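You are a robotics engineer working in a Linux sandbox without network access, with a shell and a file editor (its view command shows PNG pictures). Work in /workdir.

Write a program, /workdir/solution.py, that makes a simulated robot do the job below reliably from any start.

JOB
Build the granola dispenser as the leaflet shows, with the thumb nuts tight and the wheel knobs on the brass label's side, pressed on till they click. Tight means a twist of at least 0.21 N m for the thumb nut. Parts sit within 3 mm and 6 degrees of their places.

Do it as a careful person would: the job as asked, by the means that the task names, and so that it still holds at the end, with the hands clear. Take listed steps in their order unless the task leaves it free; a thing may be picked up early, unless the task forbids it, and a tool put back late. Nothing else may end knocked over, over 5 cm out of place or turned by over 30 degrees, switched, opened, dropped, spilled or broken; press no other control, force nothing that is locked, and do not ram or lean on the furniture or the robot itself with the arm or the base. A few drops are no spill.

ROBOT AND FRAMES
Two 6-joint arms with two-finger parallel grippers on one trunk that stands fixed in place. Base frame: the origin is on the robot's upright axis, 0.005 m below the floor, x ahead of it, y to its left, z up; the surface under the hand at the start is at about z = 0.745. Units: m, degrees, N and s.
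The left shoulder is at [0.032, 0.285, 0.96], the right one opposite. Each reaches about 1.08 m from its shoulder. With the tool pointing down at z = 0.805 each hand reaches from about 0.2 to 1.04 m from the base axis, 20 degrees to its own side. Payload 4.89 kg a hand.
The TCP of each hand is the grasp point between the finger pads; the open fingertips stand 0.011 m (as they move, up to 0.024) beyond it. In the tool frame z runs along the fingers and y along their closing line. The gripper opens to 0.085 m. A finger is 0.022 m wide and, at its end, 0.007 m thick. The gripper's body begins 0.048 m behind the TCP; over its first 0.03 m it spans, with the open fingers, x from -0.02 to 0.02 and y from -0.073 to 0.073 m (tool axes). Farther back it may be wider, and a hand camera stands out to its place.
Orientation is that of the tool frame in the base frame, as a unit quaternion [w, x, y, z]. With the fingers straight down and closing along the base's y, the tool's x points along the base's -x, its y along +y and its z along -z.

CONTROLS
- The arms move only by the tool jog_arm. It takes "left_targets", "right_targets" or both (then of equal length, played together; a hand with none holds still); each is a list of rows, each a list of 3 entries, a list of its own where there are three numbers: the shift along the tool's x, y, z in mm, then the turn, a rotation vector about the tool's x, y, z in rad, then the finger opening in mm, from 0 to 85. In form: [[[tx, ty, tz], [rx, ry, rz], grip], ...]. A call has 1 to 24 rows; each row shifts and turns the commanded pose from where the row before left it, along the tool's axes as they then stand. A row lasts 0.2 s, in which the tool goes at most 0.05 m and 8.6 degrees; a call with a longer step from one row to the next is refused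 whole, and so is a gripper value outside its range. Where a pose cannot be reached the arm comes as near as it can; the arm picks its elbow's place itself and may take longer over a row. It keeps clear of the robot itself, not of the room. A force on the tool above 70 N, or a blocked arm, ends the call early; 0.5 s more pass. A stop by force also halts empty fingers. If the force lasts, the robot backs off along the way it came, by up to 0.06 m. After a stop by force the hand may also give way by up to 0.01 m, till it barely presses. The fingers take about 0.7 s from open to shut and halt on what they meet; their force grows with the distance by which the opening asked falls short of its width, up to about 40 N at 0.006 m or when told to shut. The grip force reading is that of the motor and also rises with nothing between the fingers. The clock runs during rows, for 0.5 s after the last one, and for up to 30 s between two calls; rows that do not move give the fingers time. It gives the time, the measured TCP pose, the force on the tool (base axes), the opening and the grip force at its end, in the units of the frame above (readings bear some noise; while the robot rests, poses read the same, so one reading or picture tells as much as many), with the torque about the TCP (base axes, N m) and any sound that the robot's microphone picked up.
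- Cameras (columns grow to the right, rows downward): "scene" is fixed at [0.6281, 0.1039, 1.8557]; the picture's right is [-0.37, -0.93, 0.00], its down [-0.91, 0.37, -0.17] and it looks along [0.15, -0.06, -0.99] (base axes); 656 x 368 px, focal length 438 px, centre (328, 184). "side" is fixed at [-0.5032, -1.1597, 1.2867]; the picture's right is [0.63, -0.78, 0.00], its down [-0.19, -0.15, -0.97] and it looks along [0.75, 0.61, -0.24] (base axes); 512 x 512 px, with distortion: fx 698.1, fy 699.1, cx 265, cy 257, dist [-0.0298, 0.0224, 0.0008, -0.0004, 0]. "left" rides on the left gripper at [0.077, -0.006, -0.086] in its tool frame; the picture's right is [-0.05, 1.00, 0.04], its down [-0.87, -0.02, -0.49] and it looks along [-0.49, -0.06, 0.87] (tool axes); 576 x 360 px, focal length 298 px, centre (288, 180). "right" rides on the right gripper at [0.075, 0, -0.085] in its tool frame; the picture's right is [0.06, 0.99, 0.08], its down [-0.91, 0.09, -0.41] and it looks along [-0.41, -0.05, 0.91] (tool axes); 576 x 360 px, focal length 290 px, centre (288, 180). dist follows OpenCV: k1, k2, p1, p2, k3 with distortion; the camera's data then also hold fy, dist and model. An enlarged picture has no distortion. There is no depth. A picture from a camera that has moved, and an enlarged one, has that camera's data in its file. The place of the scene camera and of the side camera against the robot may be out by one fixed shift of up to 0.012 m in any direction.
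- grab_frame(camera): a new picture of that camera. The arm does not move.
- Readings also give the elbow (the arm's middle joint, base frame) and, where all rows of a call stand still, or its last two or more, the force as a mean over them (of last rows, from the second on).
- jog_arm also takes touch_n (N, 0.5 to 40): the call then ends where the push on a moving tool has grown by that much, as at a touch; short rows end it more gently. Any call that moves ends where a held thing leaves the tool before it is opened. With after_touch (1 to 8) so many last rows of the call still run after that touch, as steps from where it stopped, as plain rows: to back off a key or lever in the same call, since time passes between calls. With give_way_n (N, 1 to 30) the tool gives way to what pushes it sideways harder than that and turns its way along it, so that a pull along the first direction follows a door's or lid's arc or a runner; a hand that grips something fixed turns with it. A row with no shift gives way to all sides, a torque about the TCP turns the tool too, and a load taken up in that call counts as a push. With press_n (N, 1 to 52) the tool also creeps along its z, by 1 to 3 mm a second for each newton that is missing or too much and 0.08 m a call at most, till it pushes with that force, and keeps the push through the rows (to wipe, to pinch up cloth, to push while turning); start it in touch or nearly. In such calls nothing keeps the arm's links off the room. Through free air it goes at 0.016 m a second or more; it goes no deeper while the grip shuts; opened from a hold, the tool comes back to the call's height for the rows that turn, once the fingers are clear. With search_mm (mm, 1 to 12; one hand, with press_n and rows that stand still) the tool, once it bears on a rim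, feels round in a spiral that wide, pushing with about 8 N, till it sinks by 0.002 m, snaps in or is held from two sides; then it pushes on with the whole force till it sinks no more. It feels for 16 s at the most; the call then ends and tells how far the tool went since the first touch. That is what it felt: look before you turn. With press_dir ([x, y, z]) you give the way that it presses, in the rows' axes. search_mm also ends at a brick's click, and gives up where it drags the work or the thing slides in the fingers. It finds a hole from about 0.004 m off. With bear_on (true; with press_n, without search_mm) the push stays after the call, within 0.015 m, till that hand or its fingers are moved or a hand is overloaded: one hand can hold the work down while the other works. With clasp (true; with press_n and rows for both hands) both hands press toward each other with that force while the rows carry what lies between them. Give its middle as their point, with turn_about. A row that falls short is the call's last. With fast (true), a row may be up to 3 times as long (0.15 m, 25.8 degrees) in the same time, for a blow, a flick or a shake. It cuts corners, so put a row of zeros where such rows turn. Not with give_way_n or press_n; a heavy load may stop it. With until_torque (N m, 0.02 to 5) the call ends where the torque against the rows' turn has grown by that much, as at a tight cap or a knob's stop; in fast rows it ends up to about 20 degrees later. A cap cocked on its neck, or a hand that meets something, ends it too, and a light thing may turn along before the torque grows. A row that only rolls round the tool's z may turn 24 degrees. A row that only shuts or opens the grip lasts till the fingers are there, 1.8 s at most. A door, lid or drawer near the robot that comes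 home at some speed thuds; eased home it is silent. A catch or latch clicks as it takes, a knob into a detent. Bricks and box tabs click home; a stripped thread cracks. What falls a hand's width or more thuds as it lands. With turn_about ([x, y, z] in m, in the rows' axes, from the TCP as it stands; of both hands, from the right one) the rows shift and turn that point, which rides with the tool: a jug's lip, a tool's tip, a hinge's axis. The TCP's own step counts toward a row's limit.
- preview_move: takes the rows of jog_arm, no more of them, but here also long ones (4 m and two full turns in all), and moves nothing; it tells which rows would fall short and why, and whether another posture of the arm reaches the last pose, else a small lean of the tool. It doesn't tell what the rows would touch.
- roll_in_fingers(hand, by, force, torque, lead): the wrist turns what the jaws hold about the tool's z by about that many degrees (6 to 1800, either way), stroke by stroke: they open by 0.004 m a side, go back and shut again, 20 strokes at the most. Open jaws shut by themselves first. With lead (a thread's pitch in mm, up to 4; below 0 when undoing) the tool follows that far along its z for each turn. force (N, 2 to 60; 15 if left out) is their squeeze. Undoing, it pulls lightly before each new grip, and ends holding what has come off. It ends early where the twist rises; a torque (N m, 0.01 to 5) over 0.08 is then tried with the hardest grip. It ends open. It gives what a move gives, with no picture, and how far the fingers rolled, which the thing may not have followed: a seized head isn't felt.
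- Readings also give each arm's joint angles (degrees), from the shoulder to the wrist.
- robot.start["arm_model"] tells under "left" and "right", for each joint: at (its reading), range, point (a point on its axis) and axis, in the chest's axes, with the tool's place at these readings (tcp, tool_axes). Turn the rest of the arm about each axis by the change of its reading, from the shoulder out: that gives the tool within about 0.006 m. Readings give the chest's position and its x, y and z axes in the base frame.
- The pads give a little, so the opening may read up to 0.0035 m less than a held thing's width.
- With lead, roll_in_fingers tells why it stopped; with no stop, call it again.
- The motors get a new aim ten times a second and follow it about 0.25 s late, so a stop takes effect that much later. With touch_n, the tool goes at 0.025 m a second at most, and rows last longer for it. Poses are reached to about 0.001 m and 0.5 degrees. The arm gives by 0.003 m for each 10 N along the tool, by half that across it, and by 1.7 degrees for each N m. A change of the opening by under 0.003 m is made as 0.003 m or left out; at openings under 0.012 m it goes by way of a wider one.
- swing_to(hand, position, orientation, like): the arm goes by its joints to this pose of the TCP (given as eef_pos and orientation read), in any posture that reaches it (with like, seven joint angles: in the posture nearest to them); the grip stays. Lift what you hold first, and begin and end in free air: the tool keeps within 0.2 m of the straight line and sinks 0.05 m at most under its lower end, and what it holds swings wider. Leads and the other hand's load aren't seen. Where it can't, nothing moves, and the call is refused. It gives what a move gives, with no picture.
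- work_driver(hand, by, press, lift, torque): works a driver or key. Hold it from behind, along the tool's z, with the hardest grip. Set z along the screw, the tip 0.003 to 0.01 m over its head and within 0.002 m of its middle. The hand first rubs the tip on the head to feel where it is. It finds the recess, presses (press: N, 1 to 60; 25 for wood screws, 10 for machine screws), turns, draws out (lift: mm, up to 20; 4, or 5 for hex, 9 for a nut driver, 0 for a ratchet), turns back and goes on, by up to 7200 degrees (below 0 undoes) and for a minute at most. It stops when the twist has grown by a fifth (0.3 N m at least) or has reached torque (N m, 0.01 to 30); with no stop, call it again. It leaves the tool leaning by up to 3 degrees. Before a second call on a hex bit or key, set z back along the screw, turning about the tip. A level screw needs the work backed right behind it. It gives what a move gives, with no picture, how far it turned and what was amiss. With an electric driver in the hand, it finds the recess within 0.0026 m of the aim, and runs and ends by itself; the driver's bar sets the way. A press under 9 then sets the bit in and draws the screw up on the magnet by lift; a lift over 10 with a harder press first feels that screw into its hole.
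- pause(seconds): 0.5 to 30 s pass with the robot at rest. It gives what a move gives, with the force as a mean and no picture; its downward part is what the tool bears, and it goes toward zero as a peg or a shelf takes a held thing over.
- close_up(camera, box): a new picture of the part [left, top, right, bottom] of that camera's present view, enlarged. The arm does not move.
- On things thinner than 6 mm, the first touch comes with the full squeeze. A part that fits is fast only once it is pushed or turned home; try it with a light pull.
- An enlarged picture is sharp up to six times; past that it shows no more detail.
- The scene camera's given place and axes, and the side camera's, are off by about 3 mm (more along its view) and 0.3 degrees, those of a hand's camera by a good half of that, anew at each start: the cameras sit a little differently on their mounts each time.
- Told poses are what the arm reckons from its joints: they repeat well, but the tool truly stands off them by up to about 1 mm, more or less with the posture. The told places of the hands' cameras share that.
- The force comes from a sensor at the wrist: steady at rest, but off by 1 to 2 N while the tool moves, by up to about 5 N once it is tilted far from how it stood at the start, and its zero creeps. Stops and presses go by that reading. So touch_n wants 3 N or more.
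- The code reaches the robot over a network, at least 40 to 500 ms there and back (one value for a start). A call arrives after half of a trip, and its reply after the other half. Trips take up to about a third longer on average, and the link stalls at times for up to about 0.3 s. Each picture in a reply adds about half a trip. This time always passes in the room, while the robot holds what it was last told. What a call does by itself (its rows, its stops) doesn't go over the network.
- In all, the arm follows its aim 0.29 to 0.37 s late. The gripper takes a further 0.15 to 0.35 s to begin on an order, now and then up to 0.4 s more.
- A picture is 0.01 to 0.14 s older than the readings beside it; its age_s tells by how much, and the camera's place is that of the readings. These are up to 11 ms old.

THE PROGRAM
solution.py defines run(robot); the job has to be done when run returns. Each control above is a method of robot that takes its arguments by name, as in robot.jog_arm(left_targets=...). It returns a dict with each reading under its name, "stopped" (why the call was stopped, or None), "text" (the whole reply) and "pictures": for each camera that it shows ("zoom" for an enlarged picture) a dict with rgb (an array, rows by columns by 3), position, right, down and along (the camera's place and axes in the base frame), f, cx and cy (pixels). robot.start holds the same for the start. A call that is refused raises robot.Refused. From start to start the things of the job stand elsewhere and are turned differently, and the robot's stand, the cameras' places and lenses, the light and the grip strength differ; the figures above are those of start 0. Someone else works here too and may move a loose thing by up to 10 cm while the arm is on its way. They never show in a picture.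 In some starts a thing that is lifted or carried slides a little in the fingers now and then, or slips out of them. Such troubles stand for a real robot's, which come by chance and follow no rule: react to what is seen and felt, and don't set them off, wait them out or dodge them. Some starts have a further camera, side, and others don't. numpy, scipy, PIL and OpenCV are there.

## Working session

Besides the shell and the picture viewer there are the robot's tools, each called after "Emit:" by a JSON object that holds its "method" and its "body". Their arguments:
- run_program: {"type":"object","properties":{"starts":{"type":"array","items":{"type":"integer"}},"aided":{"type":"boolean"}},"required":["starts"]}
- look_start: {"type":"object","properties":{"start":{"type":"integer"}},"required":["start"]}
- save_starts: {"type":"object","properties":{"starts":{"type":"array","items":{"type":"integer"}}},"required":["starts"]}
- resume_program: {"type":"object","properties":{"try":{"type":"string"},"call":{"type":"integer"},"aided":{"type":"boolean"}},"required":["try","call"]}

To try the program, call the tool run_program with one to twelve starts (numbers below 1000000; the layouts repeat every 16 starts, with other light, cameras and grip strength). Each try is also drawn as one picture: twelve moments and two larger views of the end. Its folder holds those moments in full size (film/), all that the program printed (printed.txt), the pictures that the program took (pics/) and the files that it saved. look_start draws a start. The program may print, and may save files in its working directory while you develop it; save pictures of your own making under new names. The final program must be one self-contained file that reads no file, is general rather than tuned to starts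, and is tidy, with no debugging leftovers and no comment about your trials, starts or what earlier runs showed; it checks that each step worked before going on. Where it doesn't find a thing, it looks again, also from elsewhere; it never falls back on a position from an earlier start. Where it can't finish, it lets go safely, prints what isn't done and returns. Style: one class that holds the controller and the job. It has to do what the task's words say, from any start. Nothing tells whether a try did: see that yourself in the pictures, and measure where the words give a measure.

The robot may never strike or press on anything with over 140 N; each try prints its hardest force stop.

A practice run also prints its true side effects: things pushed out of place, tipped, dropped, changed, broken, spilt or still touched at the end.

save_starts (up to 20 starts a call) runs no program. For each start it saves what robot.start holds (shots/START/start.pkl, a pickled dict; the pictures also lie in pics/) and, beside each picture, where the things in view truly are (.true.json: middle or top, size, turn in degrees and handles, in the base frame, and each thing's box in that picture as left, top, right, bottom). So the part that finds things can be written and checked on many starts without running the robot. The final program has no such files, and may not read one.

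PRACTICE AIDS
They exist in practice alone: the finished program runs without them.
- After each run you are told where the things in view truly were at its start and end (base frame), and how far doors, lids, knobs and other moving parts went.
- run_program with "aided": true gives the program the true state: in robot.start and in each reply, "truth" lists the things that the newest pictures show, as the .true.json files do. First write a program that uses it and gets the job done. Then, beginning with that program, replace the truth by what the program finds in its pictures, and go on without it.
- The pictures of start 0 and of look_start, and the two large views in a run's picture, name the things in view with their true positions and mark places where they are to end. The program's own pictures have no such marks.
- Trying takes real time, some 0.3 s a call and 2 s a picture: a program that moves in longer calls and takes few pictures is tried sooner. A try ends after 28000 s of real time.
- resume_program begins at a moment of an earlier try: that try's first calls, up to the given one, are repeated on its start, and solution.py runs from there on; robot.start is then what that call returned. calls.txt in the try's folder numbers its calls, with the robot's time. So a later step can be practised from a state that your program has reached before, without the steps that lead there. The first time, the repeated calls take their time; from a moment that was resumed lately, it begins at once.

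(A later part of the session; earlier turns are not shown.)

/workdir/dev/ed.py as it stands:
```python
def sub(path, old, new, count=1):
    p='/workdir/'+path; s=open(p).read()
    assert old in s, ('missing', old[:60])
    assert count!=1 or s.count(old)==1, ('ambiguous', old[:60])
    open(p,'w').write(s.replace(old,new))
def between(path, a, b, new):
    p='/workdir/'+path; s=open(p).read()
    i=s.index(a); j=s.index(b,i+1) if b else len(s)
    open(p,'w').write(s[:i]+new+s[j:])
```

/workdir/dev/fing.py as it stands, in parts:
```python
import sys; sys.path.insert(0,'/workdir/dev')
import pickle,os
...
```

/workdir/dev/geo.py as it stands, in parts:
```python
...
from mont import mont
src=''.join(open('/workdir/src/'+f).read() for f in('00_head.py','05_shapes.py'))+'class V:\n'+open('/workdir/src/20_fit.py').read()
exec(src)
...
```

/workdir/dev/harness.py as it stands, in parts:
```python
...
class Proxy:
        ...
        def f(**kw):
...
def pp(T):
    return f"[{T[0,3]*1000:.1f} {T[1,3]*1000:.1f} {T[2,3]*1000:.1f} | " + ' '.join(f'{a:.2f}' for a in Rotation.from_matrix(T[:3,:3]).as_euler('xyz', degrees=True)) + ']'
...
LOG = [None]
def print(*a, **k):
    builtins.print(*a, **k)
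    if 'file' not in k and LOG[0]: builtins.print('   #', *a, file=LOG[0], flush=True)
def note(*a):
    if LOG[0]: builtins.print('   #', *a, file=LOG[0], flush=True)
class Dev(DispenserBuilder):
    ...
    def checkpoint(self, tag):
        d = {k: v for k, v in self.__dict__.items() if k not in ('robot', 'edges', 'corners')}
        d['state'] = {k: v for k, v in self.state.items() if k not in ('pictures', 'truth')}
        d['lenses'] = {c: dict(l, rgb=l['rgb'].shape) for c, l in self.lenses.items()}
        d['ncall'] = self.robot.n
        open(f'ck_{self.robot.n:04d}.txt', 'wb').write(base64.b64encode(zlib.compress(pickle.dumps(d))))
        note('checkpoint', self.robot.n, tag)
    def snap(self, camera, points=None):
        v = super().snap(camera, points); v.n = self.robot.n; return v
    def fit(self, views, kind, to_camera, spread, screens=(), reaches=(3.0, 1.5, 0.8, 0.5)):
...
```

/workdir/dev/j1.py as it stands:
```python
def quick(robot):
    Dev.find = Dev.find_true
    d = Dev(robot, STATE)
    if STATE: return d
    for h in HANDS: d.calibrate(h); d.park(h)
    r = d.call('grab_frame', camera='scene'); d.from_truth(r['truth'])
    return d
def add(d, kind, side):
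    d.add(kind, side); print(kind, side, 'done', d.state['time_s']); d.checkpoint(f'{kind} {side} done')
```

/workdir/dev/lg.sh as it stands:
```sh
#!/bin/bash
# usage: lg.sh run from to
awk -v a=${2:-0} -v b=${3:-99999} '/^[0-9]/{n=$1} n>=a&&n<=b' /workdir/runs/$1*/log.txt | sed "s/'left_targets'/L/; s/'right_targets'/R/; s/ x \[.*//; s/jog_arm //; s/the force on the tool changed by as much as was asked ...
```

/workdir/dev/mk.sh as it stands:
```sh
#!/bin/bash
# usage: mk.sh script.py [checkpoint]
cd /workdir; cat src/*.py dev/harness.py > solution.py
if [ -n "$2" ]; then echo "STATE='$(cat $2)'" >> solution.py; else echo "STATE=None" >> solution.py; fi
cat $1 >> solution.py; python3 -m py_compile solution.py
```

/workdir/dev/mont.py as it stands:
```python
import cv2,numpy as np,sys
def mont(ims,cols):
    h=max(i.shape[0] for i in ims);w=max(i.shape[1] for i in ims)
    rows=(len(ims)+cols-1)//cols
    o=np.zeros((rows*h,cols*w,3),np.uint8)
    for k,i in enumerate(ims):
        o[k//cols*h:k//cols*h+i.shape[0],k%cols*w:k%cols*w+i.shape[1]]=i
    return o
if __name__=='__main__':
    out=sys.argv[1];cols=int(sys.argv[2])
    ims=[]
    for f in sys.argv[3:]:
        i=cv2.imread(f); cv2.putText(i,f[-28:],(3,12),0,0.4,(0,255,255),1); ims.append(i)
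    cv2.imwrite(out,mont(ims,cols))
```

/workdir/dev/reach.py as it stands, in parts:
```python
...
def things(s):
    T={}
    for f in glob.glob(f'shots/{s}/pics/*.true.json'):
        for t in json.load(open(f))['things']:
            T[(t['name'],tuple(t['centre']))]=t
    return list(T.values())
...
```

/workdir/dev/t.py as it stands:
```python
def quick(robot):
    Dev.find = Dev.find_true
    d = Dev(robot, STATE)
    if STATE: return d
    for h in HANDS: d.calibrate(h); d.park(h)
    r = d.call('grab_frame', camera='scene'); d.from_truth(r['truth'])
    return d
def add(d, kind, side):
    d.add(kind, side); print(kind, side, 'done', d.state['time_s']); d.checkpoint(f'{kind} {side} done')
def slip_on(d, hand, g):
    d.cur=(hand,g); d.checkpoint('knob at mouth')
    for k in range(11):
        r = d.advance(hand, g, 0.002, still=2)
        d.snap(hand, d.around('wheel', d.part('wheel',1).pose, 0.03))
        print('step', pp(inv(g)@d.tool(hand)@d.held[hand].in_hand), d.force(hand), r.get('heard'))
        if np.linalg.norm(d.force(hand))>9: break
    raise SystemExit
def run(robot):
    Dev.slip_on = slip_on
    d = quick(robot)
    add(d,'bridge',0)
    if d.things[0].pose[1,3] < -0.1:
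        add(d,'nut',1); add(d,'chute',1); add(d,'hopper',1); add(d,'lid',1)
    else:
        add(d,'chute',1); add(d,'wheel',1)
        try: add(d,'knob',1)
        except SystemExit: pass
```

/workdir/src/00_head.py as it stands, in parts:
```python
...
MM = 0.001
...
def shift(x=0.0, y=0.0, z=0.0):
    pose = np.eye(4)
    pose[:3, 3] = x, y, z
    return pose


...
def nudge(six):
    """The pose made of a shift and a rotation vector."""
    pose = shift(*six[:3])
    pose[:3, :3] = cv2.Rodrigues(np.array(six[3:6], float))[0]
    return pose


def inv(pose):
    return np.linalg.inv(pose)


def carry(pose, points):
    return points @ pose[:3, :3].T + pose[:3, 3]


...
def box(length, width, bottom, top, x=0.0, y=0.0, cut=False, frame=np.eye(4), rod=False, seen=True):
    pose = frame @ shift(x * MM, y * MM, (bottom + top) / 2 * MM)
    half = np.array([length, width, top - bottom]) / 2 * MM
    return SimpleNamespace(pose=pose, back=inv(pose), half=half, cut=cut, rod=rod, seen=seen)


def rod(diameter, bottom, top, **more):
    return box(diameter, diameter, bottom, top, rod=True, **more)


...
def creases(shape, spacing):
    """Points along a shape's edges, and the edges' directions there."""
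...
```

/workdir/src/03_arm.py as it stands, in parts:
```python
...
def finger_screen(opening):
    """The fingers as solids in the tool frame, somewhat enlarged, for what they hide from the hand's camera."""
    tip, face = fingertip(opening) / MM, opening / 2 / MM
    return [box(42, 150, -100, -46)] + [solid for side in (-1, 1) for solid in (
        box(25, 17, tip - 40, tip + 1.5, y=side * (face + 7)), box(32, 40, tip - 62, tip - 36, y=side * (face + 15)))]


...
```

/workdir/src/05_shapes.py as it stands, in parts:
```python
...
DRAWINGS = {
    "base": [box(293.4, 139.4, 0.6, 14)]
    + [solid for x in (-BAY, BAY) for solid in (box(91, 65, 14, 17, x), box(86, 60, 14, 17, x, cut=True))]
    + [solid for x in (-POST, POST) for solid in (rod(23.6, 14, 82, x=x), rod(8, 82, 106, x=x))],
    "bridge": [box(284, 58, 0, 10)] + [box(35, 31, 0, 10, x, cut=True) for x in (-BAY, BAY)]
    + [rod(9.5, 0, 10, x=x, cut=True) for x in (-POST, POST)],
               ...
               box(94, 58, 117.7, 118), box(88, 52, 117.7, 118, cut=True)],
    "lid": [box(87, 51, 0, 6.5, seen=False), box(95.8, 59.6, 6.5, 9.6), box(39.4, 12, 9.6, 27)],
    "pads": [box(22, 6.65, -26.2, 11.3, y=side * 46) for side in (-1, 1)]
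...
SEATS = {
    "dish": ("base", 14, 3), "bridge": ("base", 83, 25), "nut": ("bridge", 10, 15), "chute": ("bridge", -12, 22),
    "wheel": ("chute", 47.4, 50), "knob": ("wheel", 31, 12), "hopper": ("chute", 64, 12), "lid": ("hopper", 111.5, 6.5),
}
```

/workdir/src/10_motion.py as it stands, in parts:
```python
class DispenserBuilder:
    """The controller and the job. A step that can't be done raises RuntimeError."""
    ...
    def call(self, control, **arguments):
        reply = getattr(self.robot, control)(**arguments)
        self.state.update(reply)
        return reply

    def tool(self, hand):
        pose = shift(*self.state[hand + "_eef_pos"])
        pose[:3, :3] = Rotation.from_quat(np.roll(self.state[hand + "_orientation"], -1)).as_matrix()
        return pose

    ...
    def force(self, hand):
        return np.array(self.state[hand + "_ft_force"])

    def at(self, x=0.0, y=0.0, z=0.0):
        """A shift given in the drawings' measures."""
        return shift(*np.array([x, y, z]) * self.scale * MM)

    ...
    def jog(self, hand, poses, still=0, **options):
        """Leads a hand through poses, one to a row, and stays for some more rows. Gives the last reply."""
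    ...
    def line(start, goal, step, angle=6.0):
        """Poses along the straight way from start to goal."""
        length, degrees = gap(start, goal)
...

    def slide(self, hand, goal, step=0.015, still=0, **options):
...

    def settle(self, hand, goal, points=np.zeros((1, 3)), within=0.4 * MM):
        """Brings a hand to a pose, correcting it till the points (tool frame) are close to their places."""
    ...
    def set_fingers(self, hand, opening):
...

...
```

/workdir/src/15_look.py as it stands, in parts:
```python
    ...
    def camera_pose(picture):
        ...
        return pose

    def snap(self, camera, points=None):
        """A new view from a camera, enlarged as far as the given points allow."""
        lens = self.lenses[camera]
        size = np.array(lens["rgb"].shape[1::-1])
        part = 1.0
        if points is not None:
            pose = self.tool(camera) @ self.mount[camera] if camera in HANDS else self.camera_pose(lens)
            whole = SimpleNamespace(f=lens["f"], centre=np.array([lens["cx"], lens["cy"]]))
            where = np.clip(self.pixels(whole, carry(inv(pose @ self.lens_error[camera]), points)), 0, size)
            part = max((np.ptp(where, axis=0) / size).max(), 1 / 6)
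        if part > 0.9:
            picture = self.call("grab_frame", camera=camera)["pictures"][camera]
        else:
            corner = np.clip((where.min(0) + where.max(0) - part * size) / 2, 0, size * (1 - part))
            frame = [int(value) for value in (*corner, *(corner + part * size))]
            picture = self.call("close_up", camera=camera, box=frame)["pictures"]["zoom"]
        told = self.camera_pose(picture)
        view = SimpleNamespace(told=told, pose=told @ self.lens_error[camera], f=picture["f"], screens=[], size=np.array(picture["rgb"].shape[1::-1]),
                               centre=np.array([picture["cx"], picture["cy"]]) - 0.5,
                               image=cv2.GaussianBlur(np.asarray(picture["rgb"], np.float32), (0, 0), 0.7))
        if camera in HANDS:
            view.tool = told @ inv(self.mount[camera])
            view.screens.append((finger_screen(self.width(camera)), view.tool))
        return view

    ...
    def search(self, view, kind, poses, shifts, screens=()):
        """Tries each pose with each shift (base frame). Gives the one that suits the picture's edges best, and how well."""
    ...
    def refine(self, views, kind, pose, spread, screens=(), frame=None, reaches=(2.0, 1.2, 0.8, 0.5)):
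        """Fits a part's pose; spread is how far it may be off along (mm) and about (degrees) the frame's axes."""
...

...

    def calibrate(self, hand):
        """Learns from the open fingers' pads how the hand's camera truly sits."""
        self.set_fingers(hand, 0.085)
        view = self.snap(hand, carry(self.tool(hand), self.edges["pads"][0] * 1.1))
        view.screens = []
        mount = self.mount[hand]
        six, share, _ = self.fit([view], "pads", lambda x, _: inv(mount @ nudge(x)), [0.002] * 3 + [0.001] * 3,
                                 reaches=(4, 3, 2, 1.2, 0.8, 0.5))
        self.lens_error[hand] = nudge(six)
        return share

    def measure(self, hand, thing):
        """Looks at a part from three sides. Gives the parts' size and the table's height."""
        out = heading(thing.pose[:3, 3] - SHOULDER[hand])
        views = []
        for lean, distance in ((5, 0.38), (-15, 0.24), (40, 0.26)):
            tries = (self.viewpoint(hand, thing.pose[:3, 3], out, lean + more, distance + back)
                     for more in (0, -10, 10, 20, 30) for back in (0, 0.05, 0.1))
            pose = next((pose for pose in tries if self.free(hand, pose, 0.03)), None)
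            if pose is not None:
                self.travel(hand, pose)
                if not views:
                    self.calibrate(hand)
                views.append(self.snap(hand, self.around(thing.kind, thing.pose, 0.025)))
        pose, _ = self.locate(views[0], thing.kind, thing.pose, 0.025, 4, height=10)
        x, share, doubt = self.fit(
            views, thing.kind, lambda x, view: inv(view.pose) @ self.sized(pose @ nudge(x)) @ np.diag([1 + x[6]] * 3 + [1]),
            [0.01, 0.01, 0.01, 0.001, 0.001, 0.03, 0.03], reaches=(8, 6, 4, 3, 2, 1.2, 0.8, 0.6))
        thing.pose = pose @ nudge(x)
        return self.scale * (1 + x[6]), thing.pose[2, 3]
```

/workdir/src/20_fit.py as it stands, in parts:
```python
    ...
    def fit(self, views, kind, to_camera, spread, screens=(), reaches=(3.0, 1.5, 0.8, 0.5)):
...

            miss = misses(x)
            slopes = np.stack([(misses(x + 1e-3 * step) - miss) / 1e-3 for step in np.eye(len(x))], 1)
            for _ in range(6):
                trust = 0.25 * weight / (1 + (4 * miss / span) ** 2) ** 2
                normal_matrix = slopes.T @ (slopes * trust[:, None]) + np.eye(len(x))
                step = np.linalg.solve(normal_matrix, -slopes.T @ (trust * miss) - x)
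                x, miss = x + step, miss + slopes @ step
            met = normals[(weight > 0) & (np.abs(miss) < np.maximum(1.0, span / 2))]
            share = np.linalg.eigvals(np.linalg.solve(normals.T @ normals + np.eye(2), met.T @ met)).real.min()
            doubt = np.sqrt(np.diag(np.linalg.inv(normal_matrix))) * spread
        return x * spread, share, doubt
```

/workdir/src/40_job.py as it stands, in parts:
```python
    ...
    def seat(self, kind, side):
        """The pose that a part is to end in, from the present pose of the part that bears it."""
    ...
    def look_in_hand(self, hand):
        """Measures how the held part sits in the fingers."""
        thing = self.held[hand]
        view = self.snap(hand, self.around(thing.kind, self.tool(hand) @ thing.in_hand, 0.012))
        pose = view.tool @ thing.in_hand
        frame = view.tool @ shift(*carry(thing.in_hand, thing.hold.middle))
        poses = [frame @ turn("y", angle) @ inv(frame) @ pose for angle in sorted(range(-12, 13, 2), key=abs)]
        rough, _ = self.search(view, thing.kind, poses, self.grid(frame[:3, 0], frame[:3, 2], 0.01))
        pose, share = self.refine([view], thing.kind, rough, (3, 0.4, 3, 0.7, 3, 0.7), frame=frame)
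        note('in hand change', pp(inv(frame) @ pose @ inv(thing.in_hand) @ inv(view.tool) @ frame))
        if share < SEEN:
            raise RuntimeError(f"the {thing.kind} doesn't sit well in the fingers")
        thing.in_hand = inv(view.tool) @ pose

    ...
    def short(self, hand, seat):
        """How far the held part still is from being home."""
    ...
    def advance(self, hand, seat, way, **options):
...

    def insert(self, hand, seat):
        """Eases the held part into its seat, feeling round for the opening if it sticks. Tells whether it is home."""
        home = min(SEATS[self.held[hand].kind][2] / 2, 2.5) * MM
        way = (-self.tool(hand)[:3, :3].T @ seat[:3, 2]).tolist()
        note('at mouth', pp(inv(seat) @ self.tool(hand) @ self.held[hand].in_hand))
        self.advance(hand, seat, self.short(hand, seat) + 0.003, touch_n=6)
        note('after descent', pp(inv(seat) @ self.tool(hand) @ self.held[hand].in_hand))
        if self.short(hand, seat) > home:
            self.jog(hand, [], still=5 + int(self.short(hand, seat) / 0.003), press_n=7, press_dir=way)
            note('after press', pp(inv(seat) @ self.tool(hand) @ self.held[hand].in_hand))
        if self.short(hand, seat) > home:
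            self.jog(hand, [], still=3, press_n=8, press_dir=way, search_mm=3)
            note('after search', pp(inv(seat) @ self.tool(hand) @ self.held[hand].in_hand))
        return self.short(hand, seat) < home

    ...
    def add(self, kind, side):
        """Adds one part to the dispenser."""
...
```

View /workdir/v/a.jpg

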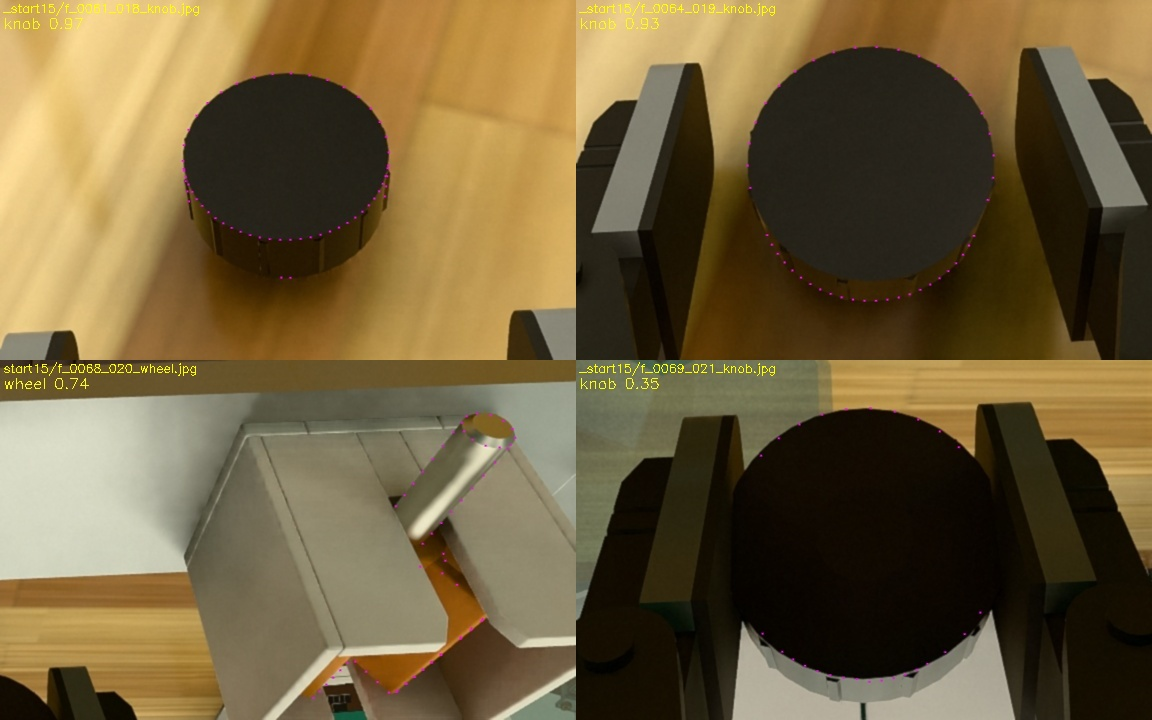

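```bash
cd /workdir; ls runs/017_start15/pics | tail -5; cat runs/017_start15/pics/$(ls runs/017_start15/pics | grep json | grep -v true | tail -1); cat > dev/off.py <<'E'
"""offline access to the program's code and a run's pictures"""
import glob, json, re, sys
src = ''.join(open(f).read() for f in sorted(glob.glob('/workdir/src/*.py'))) + open('/workdir/dev/harness.py').read()
exec(compile(src, 'prog', 'exec'))
class FakeRobot:
    start = {}; Refused = Exception
def load(ck):
    import os; cwd = os.getcwd(); os.makedirs('/tmp/off', exist_ok=True); st = open(ck).read(); os.chdir('/tmp/off')
    d = Dev(FakeRobot(), st); LOG[0] = None; os.chdir(cwd); d.__class__ = DispenserBuilder
    return d
def pic_files(run):
    calls = [l.split() for l in open(run + '/log.txt') if re.match(r'\d+ (close_up|grab_frame)', l)]
    files = sorted(f for f in glob.glob(run + '/pics/*.png') if not f.split('/')[-1].startswith('000'))
    return {int(c[0]): (c[3].strip("',}"), f) for c, f in zip(calls[::-1], files[::-1])}
def picture(f):
    p = json.load(open(f[:-4] + '.json')); p['rgb'] = cv2.imread(f)[:, :, ::-1]; return p
E
python3 - <<'E'
import sys; sys.path.insert(0,'/workdir/dev')
from ed import *
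sub('src/15_look.py','''        told = self.camera_pose(picture)
''','''        return self.view(camera, picture)

    def view(self, camera, picture):
        told = self.camera_pose(picture)
''')
E
python3 - <<'E'
exec(open('/workdir/dev/off.py').read())
run='runs/017_start15'; d=load(run+'/ck_0059.txt'); P=pic_files(run); print(P[61],P[64])
vs=[d.view(P[n][0],picture(P[n][1])) for n in (61,64)]
for v in vs: v.screens=[(finger_screen(0.048),v.tool)]
for dia in (32,32.5,33,33.5,34):
  for lo in (11,12,13):
    DRAWINGS['knob']=[rod(20,0,lo),rod(dia,lo,24)]; d.edges['knob']=creases(DRAWINGS['knob'],1.6*MM)
    p=shift(0.901,0.3345,0.739)
    x,s,_=d.fit(vs,'knob',lambda x,v:inv(v.pose)@p@nudge(x),[.003,.003,.005,1e-4,1e-4,1e-4],reaches=(2,1,.5,.3))
    print(dia,lo,x[:3]*1000,round(s,2))
E
```

```text
082_zoom.png
087_zoom.json
087_zoom.png
088_zoom.json
088_zoom.png
{"position": [0.7008, -0.1022, 0.9377], "right": [0.0659, 0.9964, 0.0532], "down": [0.509, -0.0794, 0.8571], "along": [0.8583, -0.0294, -0.5124], "f": 958.0, "cx": 294.1, "cy": 7.2, "age_s": 0.032}('left', 'runs/017_start15/pics/079_zoom.png') ('left', 'runs/017_start15/pics/082_zoom.png')
32 11 [-0.52  1.12  1.63] 0.2
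32 12 [-0.39  1.21  1.81] 0.23
32 13 [-0.38  1.46  2.13] 0.25
32.5 11 [-0.03  0.86  1.11] 0.27
32.5 12 [-0.29  0.81  1.05] 0.19
32.5 13 [-0.18  1.09  1.39] 0.28
33 11 [-0.25  0.39  0.16] 0.4
33 12 [-0.11  0.41  0.3 ] 0.33
33 13 [-0.12  0.65  0.57] 0.33
33.5 11 [ 0.1  -0.02 -0.51] 0.54
33.5 12 [ 0.01  0.01 -0.48] 0.42
33.5 13 [ 0.    0.26 -0.2 ] 0.4
34 11 [ 0.18 -0.56 -1.51] 0.67
34 12 [ 0.13 -0.39 -1.36] 0.75
34 13 [ 0.11 -0.21 -1.12] 0.56
```

```bash
cd /workdir; python3 - <<'E'
import sys; sys.path.insert(0,'/workdir/dev')
from ed import *
sub('src/40_job.py','''        pose, share = self.refine([view], thing.kind, rough, (3, 0.4, 3, 0.7, 3, 0.7), frame=frame)
''','''        spread = (3, 0.4, 3, 0.7, 0.5 if thing.kind == "knob" else 3, 0.7)
        kept, slid = (self.refine([view], thing.kind, start, spread, frame=frame) for start in (pose, rough))
        pose, share = slid if slid[1] > kept[1] + 0.1 else kept
''')
sub('src/40_job.py','''    def insert(self, hand, seat):
''','''    def hook(self, hand, seat):
        """Starts a close fit by one corner: dips that corner, draws it snug, and levels the part about it."""
        kind = self.held[hand].kind
        length, width, outward = MOUTHS[kind]
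        corner = seat @ self.at(length / 2, width / 2, SEATS[kind][2])
        rest = inv(corner @ shift(z=0.004)) @ self.aim[hand]
        stops = [corner @ nudge([aside * outward * MM, aside * outward * MM, height * MM, -dip / width, dip / length, 0]) @ rest
                 for aside, height, dip in ((1.6, 3, 4.5), (1.6, -2.8, 4.5), (-1.6, -2.8, 4.5), (-1.6, -3.5, 0), (0, -4, 0))]
        self.slide(hand, stops[0], still=1)
        self.jog(hand, [pose for a, b in zip(stops, stops[1:]) for pose in self.line(a, b, 0.002, 2) + [b]], touch_n=8)

    def insert(self, hand, seat):
''')
sub('src/40_job.py','''        self.advance(hand, seat, self.short(hand, seat) + 0.003, touch_n=6)
''','''        if self.held[hand].kind in MOUTHS:
            self.hook(hand, seat)
            note('after hook', pp(inv(seat) @ self.tool(hand) @ self.held[hand].in_hand))
        self.advance(hand, seat, self.short(hand, seat) + 0.003, touch_n=6)
''')
open('/workdir/src/05_shapes.py','a').write('''# Close fits on a loose part: the mouth's length and width, and 1 for a collar or -1 for a plug.
MOUTHS = {"hopper": (55, 45, 1), "lid": (87, 51, -1)}


''')
s=open('/workdir/src/05_shapes.py').read().replace('}\n\n\n# Close','}\n# Close'); open('/workdir/src/05_shapes.py','w').write(s)
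E
cat > dev/r.py <<'E'
def slip_on(d, hand, g):
    d.cur=(hand,g); d.checkpoint('knob at mouth')
    for k in range(11):
        r = d.advance(hand, g, 0.002, still=2)
        print('step', pp(inv(g)@d.tool(hand)@d.held[hand].in_hand), d.force(hand), r.get('heard'))
        if np.linalg.norm(d.force(hand))>8: break
    d.snap(hand); d.call('grab_frame', camera='scene')
    raise SystemExit
def insert(d, hand, seat):
    kind = d.held[hand].kind
    if kind in MOUTHS:
        a = d.aim[hand]
        for dx,dy in ((1,1),(-1,1),(-1,-1),(1,-1)):
            d.settle(hand, shift(*seat[:3,:2]@[dx*MM,dy*MM])@a, within=0.7*MM)
            print(kind, dx, dy, DispenserBuilder.insert(d, hand, seat), d.state['time_s'])
            d.advance(hand, seat, d.short(hand, seat) - SEATS[kind][2] * MM - 0.008)
        d.settle(hand, a)
    return DispenserBuilder.insert(d, hand, seat)
def run(robot):
    Dev.slip_on = slip_on; Dev.insert = insert
    d = quick(robot)
    add(d,'bridge',0)
    if d.things[0].pose[1,3] < -0.1:
        add(d,'chute',1); add(d,'hopper',1); add(d,'lid',1)
    else:
        add(d,'chute',1); add(d,'wheel',1)
        try: add(d,'knob',1)
        except SystemExit: pass
E
cat dev/j1.py dev/r.py > dev/t.py; dev/mk.sh dev/t.py
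```

```text
(no output)
```

Emit:
{"method": "run_program", "body": {"starts": [20,31], "aided": true}}

```text
start 20: the program ran to its end; ended at 272 s after 141 calls; force stops 0; side effects: none; picture: runs/018_start20/film.png
truly, at the start (base frame, m): granola dispenser base middle [0.849, -0.152, 0.787], turned -91.0 degrees; bridge plate middle [0.701, -0.1, 0.741], turned -98.0 degrees; crumb dish middle [0.75, 0.097, 0.744], turned -6.0 degrees; granola chute middle [0.999, 0.194, 0.773], turned -7.0 degrees; portion wheel middle [0.77, 0.21, 0.754], turned -98.0 degrees; granola hopper middle [1.033, -0.188, 0.793], turned -5.0 degrees; hopper lid middle [0.868, 0.098, 0.749], turned -29.0 degrees; crumb dish middle [0.689, -0.353, 0.744], turned -54.0 degrees; granola chute middle [0.926, -0.536, 0.773], turned -177.0 degrees; portion wheel middle [0.803, -0.468, 0.754], turned -73.0 degrees; granola hopper middle [0.945, -0.36, 0.793], turned 145.0 degrees; hopper lid middle [0.785, -0.369, 0.749], turned -105.0 degrees; thumb nut middle [0.686, 0.168, 0.743], turned -135.0 degrees; wheel knob middle [0.616, -0.395, 0.747], turned -108.0 degrees; thumb nut middle [0.89, 0.265, 0.743], turned 155.0 degrees; wheel knob middle [0.754, -0.521, 0.747], turned -159.0 degrees
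truly, at the end (base frame, m): granola dispenser base middle [0.849, -0.152, 0.787], turned -91.0 degrees; bridge plate middle [0.849, -0.152, 0.822], turned -91.0 degrees; crumb dish middle [0.75, 0.097, 0.744], turned -6.0 degrees; granola chute middle [0.999, 0.194, 0.773], turned -7.0 degrees; portion wheel middle [0.77, 0.21, 0.754], turned -98.0 degrees; granola hopper middle [1.033, -0.188, 0.793], turned -5.0 degrees; hopper lid middle [0.868, 0.098, 0.749], turned -29.0 degrees; crumb dish middle [0.689, -0.353, 0.744], turned -54.0 degrees; granola chute middle [0.85, -0.102, 0.842], turned -91.0 degrees; portion wheel middle [0.803, -0.468, 0.754], turned -73.0 degrees; granola hopper middle [0.849, -0.102, 0.924], turned -91.0 degrees; hopper lid middle [0.849, -0.102, 0.987], turned -91.0 degrees; thumb nut middle [0.686, 0.168, 0.743], turned -135.0 degrees; wheel knob middle [0.616, -0.395, 0.747], turned -108.0 degrees; thumb nut middle [0.89, 0.265, 0.743], turned 155.0 degrees; wheel knob middle [0.754, -0.521, 0.747], turned -159.0 degrees
bridge 0 done 53.7
chute 1 done 90.8
hopper 1 1 True 123.2
hopper -1 1 True 135.6
hopper -1 -1 True 146.8
hopper 1 -1 True 161.4
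hopper 1 done 176.5
the fingers missed the lid
  refound {'name': 'hopper lid', 'centre': [0.785, -0.369, 0.749], 'size': [0.093, 0.058, 0.026], 'yaw': -105.0, 'tilt': 0, 'foot_top_z': [0.736, 0.762]} was [786.5 -368.3 736.7 | 0.00 0.00 -105.27]
lid 1 1 True 229.1
lid -1 1 True 238.2
lid -1 -1 True 247.1
lid 1 -1 True 256.4
lid 1 done 272.0

start 31: the program crashed; ended at 75 s after 35 calls; force stops 0; side effects: gd chute0 is still touched; picture: runs/018_start31/film.png
truly, at the start (base frame, m): granola dispenser base middle [0.817, -0.075, 0.792], turned -94.0 degrees; bridge plate middle [0.642, -0.092, 0.744], turned -96.0 degrees; crumb dish middle [0.725, 0.233, 0.747], turned 106.0 degrees; granola chute middle [0.784, 0.358, 0.777], turned -100.0 degrees; portion wheel middle [0.873, 0.268, 0.758], turned -131.0 degrees; granola hopper middle [0.953, 0.161, 0.798], turned -16.0 degrees; hopper lid middle [0.834, 0.161, 0.752], turned -117.0 degrees; crumb dish middle [0.713, -0.621, 0.747], turned -164.0 degrees; granola chute middle [1.038, -0.267, 0.777], turned -10.0 degrees; portion wheel middle [0.865, -0.459, 0.758], turned -71.0 degrees; granola hopper middle [0.966, -0.18, 0.798], turned 124.0 degrees; hopper lid middle [0.75, -0.304, 0.752], turned 27.0 degrees; thumb nut middle [0.746, 0.145, 0.746], turned 62.0 degrees; wheel knob middle [0.9, 0.335, 0.751], turned -94.0 degrees; thumb nut middle [0.66, -0.426, 0.746], turned 164.0 degrees; wheel knob middle [0.659, -0.375, 0.751], turned 102.0 degrees
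truly, at the end (base frame, m): granola dispenser base middle [0.817, -0.075, 0.792], turned -94.0 degrees; bridge plate middle [0.818, -0.074, 0.828], turned -94.0 degrees; crumb dish middle [0.725, 0.233, 0.747], turned 106.0 degrees; granola chute middle [0.851, -0.055, 0.894], turned -95.0 degrees; portion wheel middle [0.873, 0.268, 0.758], turned -131.0 degrees; granola hopper middle [0.953, 0.161, 0.798], turned -16.0 degrees; hopper lid middle [0.834, 0.161, 0.752], turned -117.0 degrees; crumb dish middle [0.713, -0.621, 0.747], turned -164.0 degrees; granola chute middle [1.038, -0.267, 0.777], turned -10.0 degrees; portion wheel middle [0.865, -0.459, 0.758], turned -71.0 degrees; granola hopper middle [0.966, -0.18, 0.798], turned 124.0 degrees; hopper lid middle [0.75, -0.304, 0.752], turned 27.0 degrees; thumb nut middle [0.746, 0.145, 0.746], turned 62.0 degrees; wheel knob middle [0.9, 0.335, 0.751], turned -94.0 degrees; thumb nut middle [0.66, -0.426, 0.746], turned 164.0 degrees; wheel knob middle [0.659, -0.375, 0.751], turned 102.0 degrees
bridge 0 done 44.7
the chute doesn't sit well in the fingers
Traceback (most recent call last):
  File "solution.py", line 1168, in run
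    add(d,'chute',1); add(d,'wheel',1)
    ~~~^^^^^^^^^^^^^
  File "solution.py", line 1142, in add
    d.add(kind, side); print(kind, side, 'done', d.state['time_s']); d.checkpoint(f'{kind} {side} done')
    ~~~~~^^^^^^^^^^^^
  File "solution.py", line 1046, in add
    return self.put_in(leave, side)
           ~~~~~~~~~~~^^^^^^^^^^^^^
  File "solution.py", line 1006, in put_in
    seat = self.bring(grasp, side)
  File "solution.py", line 947, in bring
    self.look_in_hand(hand)
    ~~~~~~~~~~~~~~~~~^^^^^^
  File "solution.py", line 890, in look_in_hand
    raise RuntimeError(f"the {thing.kind} doesn't sit well in the fingers")
RuntimeError: the chute doesn't sit well in the fingers
```

```bash
cd /workdir; dev/lg.sh 018_start20 | grep -e 'after' -e 'at mouth' | cut -c5-60 | paste - - - ; dev/lg.sh 018_start20 | grep -B9 "missed" | grep -v close_up; dev/lg.sh 018_start31 25 | grep -e fit -e 'in hand' -e width; n=$(dev/lg.sh 018_start20 | grep -B9 "missed" | grep -o "fit lid \[[0-9]*" | tail -1 | grep -o "[0-9]*$");  python3 dev/mont.py v/a.jpg 2 runs/018_start20/f_00${n}_* $(ls runs/018_start31/f_*.jpg | tail -3)
```

```text
 at mouth [-1.0 -0.0 28.8 | 0.02 -0.33 179.69]	 after descent [-0.2 0.7 10.7 | 0.02 -0.17 179.86]	 after press [-0.3 0.7 10.7 | 0.02 -0.17 179.86]
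 after search [1.1 0.5 1.0 | 0.02 -0.33 -179.82]	 at mouth [-0.5 -0.6 25.6 | 0.10 -0.08 -179.94]	 after descent [0.3 0.2 17.8 | 0.10 -0.08 -179.94]
 after press [0.8 -0.7 -0.8 | 0.33 -0.08 -179.94]	 at mouth [1.5 1.0 15.2 | 0.10 0.16 179.96]	 after hook [1.0 1.0 7.5 | -0.13 -0.08 179.94]
 after descent [0.9 1.0 0.9 | -0.13 -0.08 179.94]	 at mouth [-0.9 0.6 16.2 | 0.27 -0.01 179.89]	 after hook [-1.0 0.6 8.0 | 0.17 -0.09 -179.80]
 after descent [-1.0 0.5 0.8 | 0.17 -0.09 -179.80]	 at mouth [0.0 -1.5 15.4 | 0.17 0.40 -179.88]	 after hook [-0.5 -1.6 7.7 | 0.10 0.16 179.96]
 after descent [-0.3 -1.0 0.9 | 0.10 0.16 179.96]	 at mouth [1.0 -1.6 15.4 | 0.10 0.16 179.96]	 after hook [0.3 -1.2 7.0 | 0.19 -0.08 179.96]
 after descent [0.5 -1.9 0.8 | 0.35 -0.08 179.98]	 at mouth [0.1 0.6 15.7 | -0.30 -0.09 -180.00]	 after hook [-0.1 0.1 7.5 | -0.22 -0.01 -179.99]
 after descent [0.1 -0.1 0.9 | -0.22 -0.01 -179.99]	 at mouth [0.9 1.1 10.1 | 0.15 0.23 -179.98]	 after hook [1.1 0.3 2.3 | 0.26 0.00 179.98]
 after descent [1.2 0.5 0.1 | 0.38 0.00 179.98]	 at mouth [-0.8 1.6 10.0 | -0.30 0.11 179.99]	 after hook [-0.9 2.0 1.7 | -0.19 0.47 179.94]
 after descent [-0.9 1.0 0.4 | 0.04 0.34 -179.97]	 at mouth [-1.4 -0.6 10.0 | 0.04 0.21 -179.87]	 after hook [-0.7 -0.4 1.9 | -0.19 0.11 179.99]
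 after descent [-0.8 -0.9 0.1 | 0.15 -0.02 -179.91]	 at mouth [1.0 -0.5 10.5 | -0.19 0.21 -179.87]	 after hook [0.6 -1.0 1.8 | 0.26 0.02 179.87]
 after descent [0.5 -0.7 0.2 | 0.26 0.02 179.87]	 at mouth [-0.0 0.4 10.3 | -0.30 0.13 179.88]	 after hook [0.5 -0.1 1.6 | -0.08 0.13 179.88]
 after descent [0.4 0.3 0.1 | 0.26 0.00 179.98]		
   # fit lid [92] share 0.79 [786.5 -368.3 736.7 | 0.00 0.00 -105.27]
   # look lid moved [-1.0 1.3 0.7 | 0.00 0.00 -0.27]
93 {R: 3} 184.6 r [0.7664, -0.3625, 0.8156] F[0.0, 0.1, -1.4] M[-0.03, -0.05, -0.01] w0.0527 g0.1 
94 {R: 10, touch_n: 5} 187.3 r [0.7819, -0.3663, 0.7733] F[0.5, 0.1, -1.8] M[-0.02, 0.02, -0.04] w0.0527 g0.0 
   # fit lid [95] share 0.45 [785.0 -368.1 736.6 | 0.00 0.00 -105.34]
   # look lid moved [0.2 -1.6 -0.1 | 0.00 0.00 -0.07]
96 {R: 7} 189.8 r [0.7529, -0.3605, 0.8476] F[0.2, 0.0, -2.2] M[0.0, -0.05, -0.03] w0.0527 g0.0 
   # the fingers missed the lid
   # fit chute [27] share 0.83 [779.9 361.0 739.9 | 0.01 0.00 -100.03]
   # fit chute [30] share 0.76 [780.1 360.9 740.4 | 0.01 0.01 -100.02]
   # width 0.0541 0.054
   # fit bridge [34] share 0.94 [814.4 -71.7 824.4 | 0.02 -0.07 85.68]
   # fit chute [35] share 0.41 [848.0 -54.7 857.4 | 1.07 0.14 -94.50]
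   # fit chute [35] share 0.34 [852.7 -54.5 855.4 | 2.33 0.27 -94.48]
   # in hand change [0.6 -0.0 0.2 | -0.10 -0.77 -0.21]
```

View /workdir/v/a.jpg

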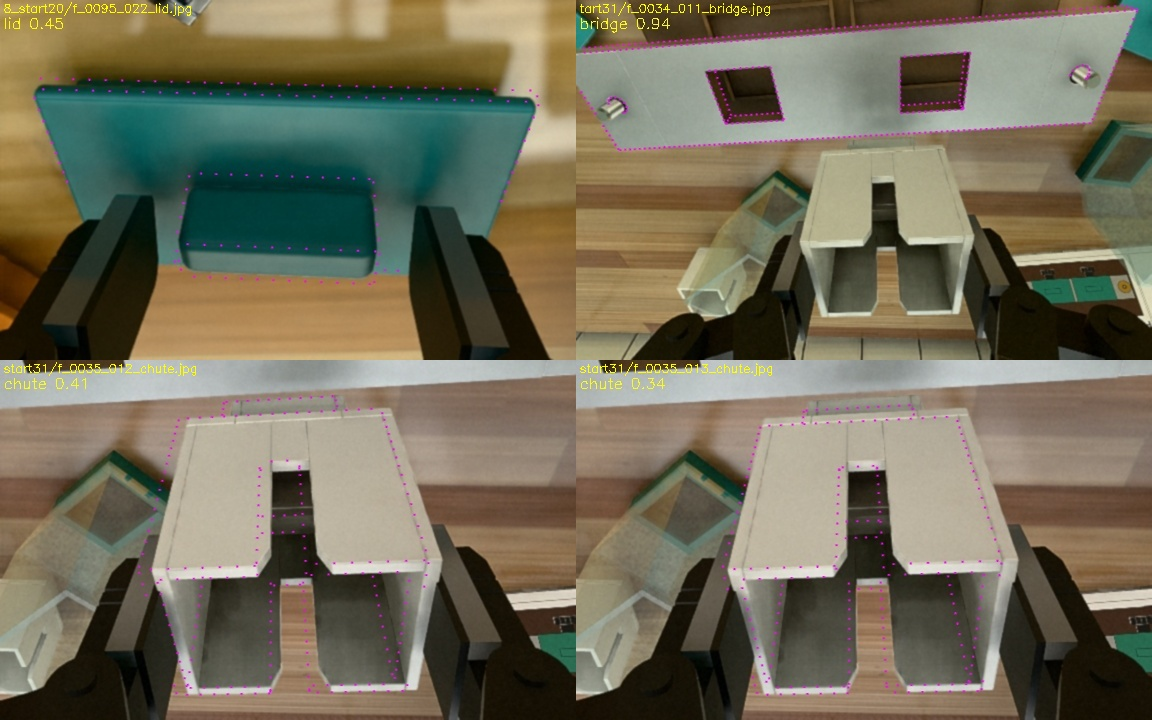

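```bash
cd /workdir; grep -h "fit pads" runs/01[1-8]*/log.txt | sed 's/\[[^]]*|[^]]*\]//; s/doubt.*//'; python3 dev/mont.py v/a.jpg 2 runs/018_start31/f_*pads*
```

```text
   # fit pads [8] share 0.86  x [-1.73 -1.7   2.83  0.11  0.08  0.19] 
   # fit pads [21] share 0.87  x [-0.46 -1.42  0.33  0.05  0.05  0.15] 
   # fit pads [1] share 0.89  x [-0.6   0.19  1.03  0.    0.07  0.27] 
   # fit pads [4] share 0.88  x [-0.73  2.13  3.37 -0.04 -0.02  0.16] 
   # fit pads [1] share 0.92  x [-0.27 -1.38 -0.62  0.03  0.06  0.1 ] 
   # fit pads [4] share 0.94  x [ 0.29  2.37 -1.12 -0.07  0.09  0.21] 
   # fit pads [1] share 0.89  x [-0.6   0.19  1.03  0.    0.07  0.27] 
   # fit pads [4] share 0.88  x [-0.73  2.12  3.36 -0.04 -0.02  0.17] 
   # fit pads [1] share 0.92  x [-0.27 -1.39 -0.61  0.03  0.06  0.1 ] 
   # fit pads [4] share 0.94  x [ 0.29  2.36 -1.12 -0.08  0.08  0.2 ] 
   # fit pads [1] share 0.87  x [-0.6   0.19  1.03 -0.    0.07  0.27] 
   # fit pads [3] share 0.87  x [-0.73  2.13  3.37 -0.04 -0.02  0.16] 
   # fit pads [1] share 0.90  x [-0.27 -1.39 -0.61  0.03  0.06  0.1 ] 
   # fit pads [3] share 0.89  x [ 0.29  2.38 -1.13 -0.08  0.08  0.18] 
   # fit pads [1] share 0.85  x [-1.32 -0.05  0.03  0.   -0.14 -0.2 ] 
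   # fit pads [4] share 0.80  x [ 0.07  0.77  0.84 -0.01 -0.03 -0.04] 
   # fit pads [1] share 0.52  x [-0.41 -2.89 -2.17  0.04  0.02  0.03] 
   # fit pads [4] share 0.89  x [ 0.01  2.71  1.86 -0.01  0.12  0.04] 
```

View /workdir/v/a.jpg

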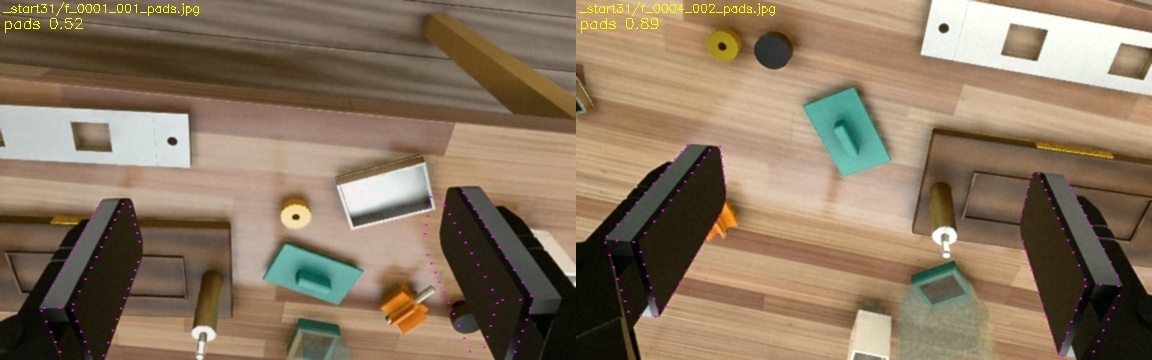

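```bash
cd /workdir; python3 - <<'E'
import sys; sys.path.insert(0,'/workdir/dev')
from ed import *
between('src/15_look.py','    def calibrate(','    def measure(','''    def calibrate(self, hand):
        """Learns from the open fingers' pads how the hand's camera truly sits. Tells whether they were seen well."""
        self.set_fingers(hand, 0.085)
        self.lens_error[hand] = np.eye(4)
        view = self.snap(hand, carry(self.tool(hand), self.edges["pads"][0] * 1.2))
        view.screens = []
        size, self.scale = self.scale, 1.0
        shifts = np.array(list(itertools.product(np.arange(-7, 7.1, 0.7) * MM, repeat=3)))
        rough, _ = self.search(view, "pads", [view.tool], shifts)
        pads, share = self.refine([view], "pads", rough, (2, 2, 2, 0.01, 0.01, 0.01))
        self.scale = size
        self.lens_error[hand] = inv(view.pose) @ view.tool @ inv(pads) @ view.pose
        note('lens', pp(self.lens_error[hand]))
        return share > 0.65

''')
sub('src/05_shapes.py','box(87, 51, 0, 6.5, seen=False)','box(87, 51, 0.5, 6.5)')
sub('src/20_fit.py','np.maximum(1.0, span / 2))]','np.maximum(1.0, 0.7 * span))]')
E
cat > dev/r.py <<'E'
def slip_on(d, hand, g):
    d.cur=(hand,g); d.checkpoint('knob at mouth')
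    for k in range(11):
        r = d.advance(hand, g, 0.002, still=2)
        print('step', pp(inv(g)@d.tool(hand)@d.held[hand].in_hand), d.force(hand), r.get('heard'))
        if np.linalg.norm(d.force(hand))>8: break
    d.snap(hand); d.call('grab_frame', camera='scene')
    raise SystemExit
def run(robot):
    Dev.slip_on = slip_on
    d = quick(robot)
    add(d,'bridge',0)
    add(d,'chute',1); add(d,'wheel',1)
    try: add(d,'knob',1)
    except SystemExit: pass
E
cat dev/j1.py dev/r.py > dev/t.py; dev/mk.sh dev/t.py
```

```text
(no output)
```

Emit:
{"method": "run_program", "body": {"starts": [31,10], "aided": true}}

```text
start 31: the program ran to its end; ended at 167 s after 82 calls; force stops 0; side effects: gd knob0 is still touched; picture: runs/019_start31/film.png
truly, at the start (base frame, m): granola dispenser base middle [0.817, -0.075, 0.792], turned -94.0 degrees; bridge plate middle [0.642, -0.092, 0.744], turned -96.0 degrees; crumb dish middle [0.725, 0.233, 0.747], turned 106.0 degrees; granola chute middle [0.784, 0.358, 0.777], turned -100.0 degrees; portion wheel middle [0.873, 0.268, 0.758], turned -131.0 degrees; granola hopper middle [0.953, 0.161, 0.798], turned -16.0 degrees; hopper lid middle [0.834, 0.161, 0.752], turned -117.0 degrees; crumb dish middle [0.713, -0.621, 0.747], turned -164.0 degrees; granola chute middle [1.038, -0.267, 0.777], turned -10.0 degrees; portion wheel middle [0.865, -0.459, 0.758], turned -71.0 degrees; granola hopper middle [0.966, -0.18, 0.798], turned 124.0 degrees; hopper lid middle [0.75, -0.304, 0.752], turned 27.0 degrees; thumb nut middle [0.746, 0.145, 0.746], turned 62.0 degrees; wheel knob middle [0.9, 0.335, 0.751], turned -94.0 degrees; thumb nut middle [0.66, -0.426, 0.746],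 turned 164.0 degrees; wheel knob middle [0.659, -0.375, 0.751], turned 102.0 degrees
truly, at the end (base frame, m): granola dispenser base middle [0.818, -0.075, 0.792], turned -94.0 degrees; bridge plate middle [0.819, -0.075, 0.828], turned -94.0 degrees; crumb dish middle [0.725, 0.233, 0.747], turned 106.0 degrees; granola chute middle [0.826, -0.025, 0.851], turned -94.0 degrees; portion wheel middle [0.82, -0.025, 0.862], turned -94.0 degrees; granola hopper middle [0.953, 0.161, 0.798], turned -16.0 degrees; hopper lid middle [0.834, 0.161, 0.752], turned -117.0 degrees; crumb dish middle [0.713, -0.621, 0.747], turned -164.0 degrees; granola chute middle [1.038, -0.267, 0.777], turned -10.0 degrees; portion wheel middle [0.865, -0.459, 0.758], turned -71.0 degrees; granola hopper middle [0.966, -0.18, 0.798], turned 124.0 degrees; hopper lid middle [0.75, -0.304, 0.752], turned 27.0 degrees; thumb nut middle [0.746, 0.145, 0.746], turned 62.0 degrees; wheel knob middle [0.773, -0.024, 0.862], turned 85.0 degrees; thumb nut middle [0.66, -0.426, 0.746], turned 164.0 degrees; wheel knob middle [0.659, -0.375, 0.751], turned 102.0 degrees
bridge 0 done 52.1
chute 1 done 99.0
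wheel 1 done 129.5
step [-0.5 0.3 14.2 | 0.08 0.04 89.78] [ 0.4  0.  -1.6] None
step [-0.1 0.3 11.9 | 0.08 0.04 89.78] [ 0.4  0.  -1.8] None
step [-0.1 0.1 10.3 | 0.08 0.04 89.78] [-0.2 -0.3 -1.8] None
step [0.1 0.8 8.2 | 0.08 0.04 89.78] [-1.2  0.4 -1.4] None
step [0.1 1.3 7.9 | 0.08 0.04 89.78] [-7.7  1.2  1.3] None
step [0.8 0.9 5.5 | 0.08 0.04 89.78] [-3.5  0.4 -0.4] None
step [1.0 2.0 4.6 | 0.08 0.04 89.78] [-8.2  0.9  1.1] None

start 10: the program ran to its end; ended at 208 s after 89 calls; force stops 0; side effects: gd knob1 is still touched; picture: runs/019_start10/film.png
truly, at the start (base frame, m): granola dispenser base middle [0.825, 0.025, 0.785], turned -100.0 degrees; bridge plate middle [0.661, 0.004, 0.739], turned -75.0 degrees; crumb dish middle [0.68, 0.233, 0.742], turned -85.0 degrees; granola chute middle [0.947, 0.197, 0.77], turned 153.0 degrees; portion wheel middle [0.945, -0.197, 0.752], turned 66.0 degrees; granola hopper middle [0.855, 0.375, 0.79], turned 167.0 degrees; hopper lid middle [0.642, 0.362, 0.747], turned 11.0 degrees; crumb dish middle [0.744, -0.186, 0.742], turned -88.0 degrees; granola chute middle [1.082, -0.308, 0.77], turned 63.0 degrees; portion wheel middle [0.824, -0.324, 0.752], turned -69.0 degrees; granola hopper middle [1.066, -0.146, 0.79], turned 153.0 degrees; hopper lid middle [0.977, 0.0, 0.747], turned -75.0 degrees; thumb nut middle [0.72, 0.467, 0.741], turned 51.0 degrees; wheel knob middle [0.773, 0.325, 0.745], turned 43.0 degrees; thumb nut middle [0.74, -0.35, 0.741], turned 145.0 degrees; wheel knob middle [0.804, -0.389, 0.745], turned -67.0 degrees
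truly, at the end (base frame, m): granola dispenser base middle [0.825, 0.025, 0.785], turned -100.0 degrees; bridge plate middle [0.826, 0.025, 0.818], turned -100.0 degrees; crumb dish middle [0.68, 0.233, 0.742], turned -85.0 degrees; granola chute middle [0.818, -0.023, 0.839], turned 80.0 degrees; portion wheel middle [0.945, -0.197, 0.752], turned 66.0 degrees; granola hopper middle [0.855, 0.375, 0.79], turned 167.0 degrees; hopper lid middle [0.642, 0.362, 0.747], turned 11.0 degrees; crumb dish middle [0.744, -0.186, 0.742], turned -88.0 degrees; granola chute middle [1.082, -0.308, 0.77], turned 63.0 degrees; portion wheel middle [0.812, -0.022, 0.848], turned -101.0 degrees; granola hopper middle [1.066, -0.146, 0.79], turned 153.0 degrees; hopper lid middle [0.977, 0.0, 0.747], turned -75.0 degrees; thumb nut middle [0.72, 0.467, 0.741], turned 51.0 degrees; wheel knob middle [0.773, 0.325, 0.745], turned 43.0 degrees; thumb nut middle [0.74, -0.35, 0.741], turned 145.0 degrees; wheel knob middle [0.779, -0.015, 0.848], turned 78.0 degrees
bridge 0 done 62.9
chute 1 done 105.7
wheel 1 done 155.8
step [-0.4 0.1 14.1 | 0.04 -0.10 90.04] [-0.5  0.5 -0.5] None
step [-0.4 0.3 11.8 | 0.04 -0.10 90.04] [-1.3  0.3 -0.4] None
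step [0.5 0.2 9.7 | 0.04 -0.10 90.04] [-0.5  0.5 -0.3] None
step [0.1 0.1 8.3 | 0.04 -0.10 90.04] [-0.4  0.3 -0.7] None
step [-0.1 0.0 6.0 | 0.04 -0.10 90.04] [-0.5 -0.3 -0.7] None
step [0.1 0.1 3.7 | 0.04 -0.10 90.04] [-0.8  0.5 -0.8] None
step [0.0 0.1 1.5 | 0.04 -0.10 90.04] [-0.6  0.3 -1.1] None
step [-0.4 0.3 0.4 | 0.04 -0.10 90.04] [-1.6  0.6 -0.8] None
step [-0.4 0.4 -0.5 | 0.16 0.03 90.08] [-6.3  1.9  0.9] None
step [-0.8 1.2 -1.0 | 0.16 0.14 90.09] [-9.9  1.8  2.1] None
```

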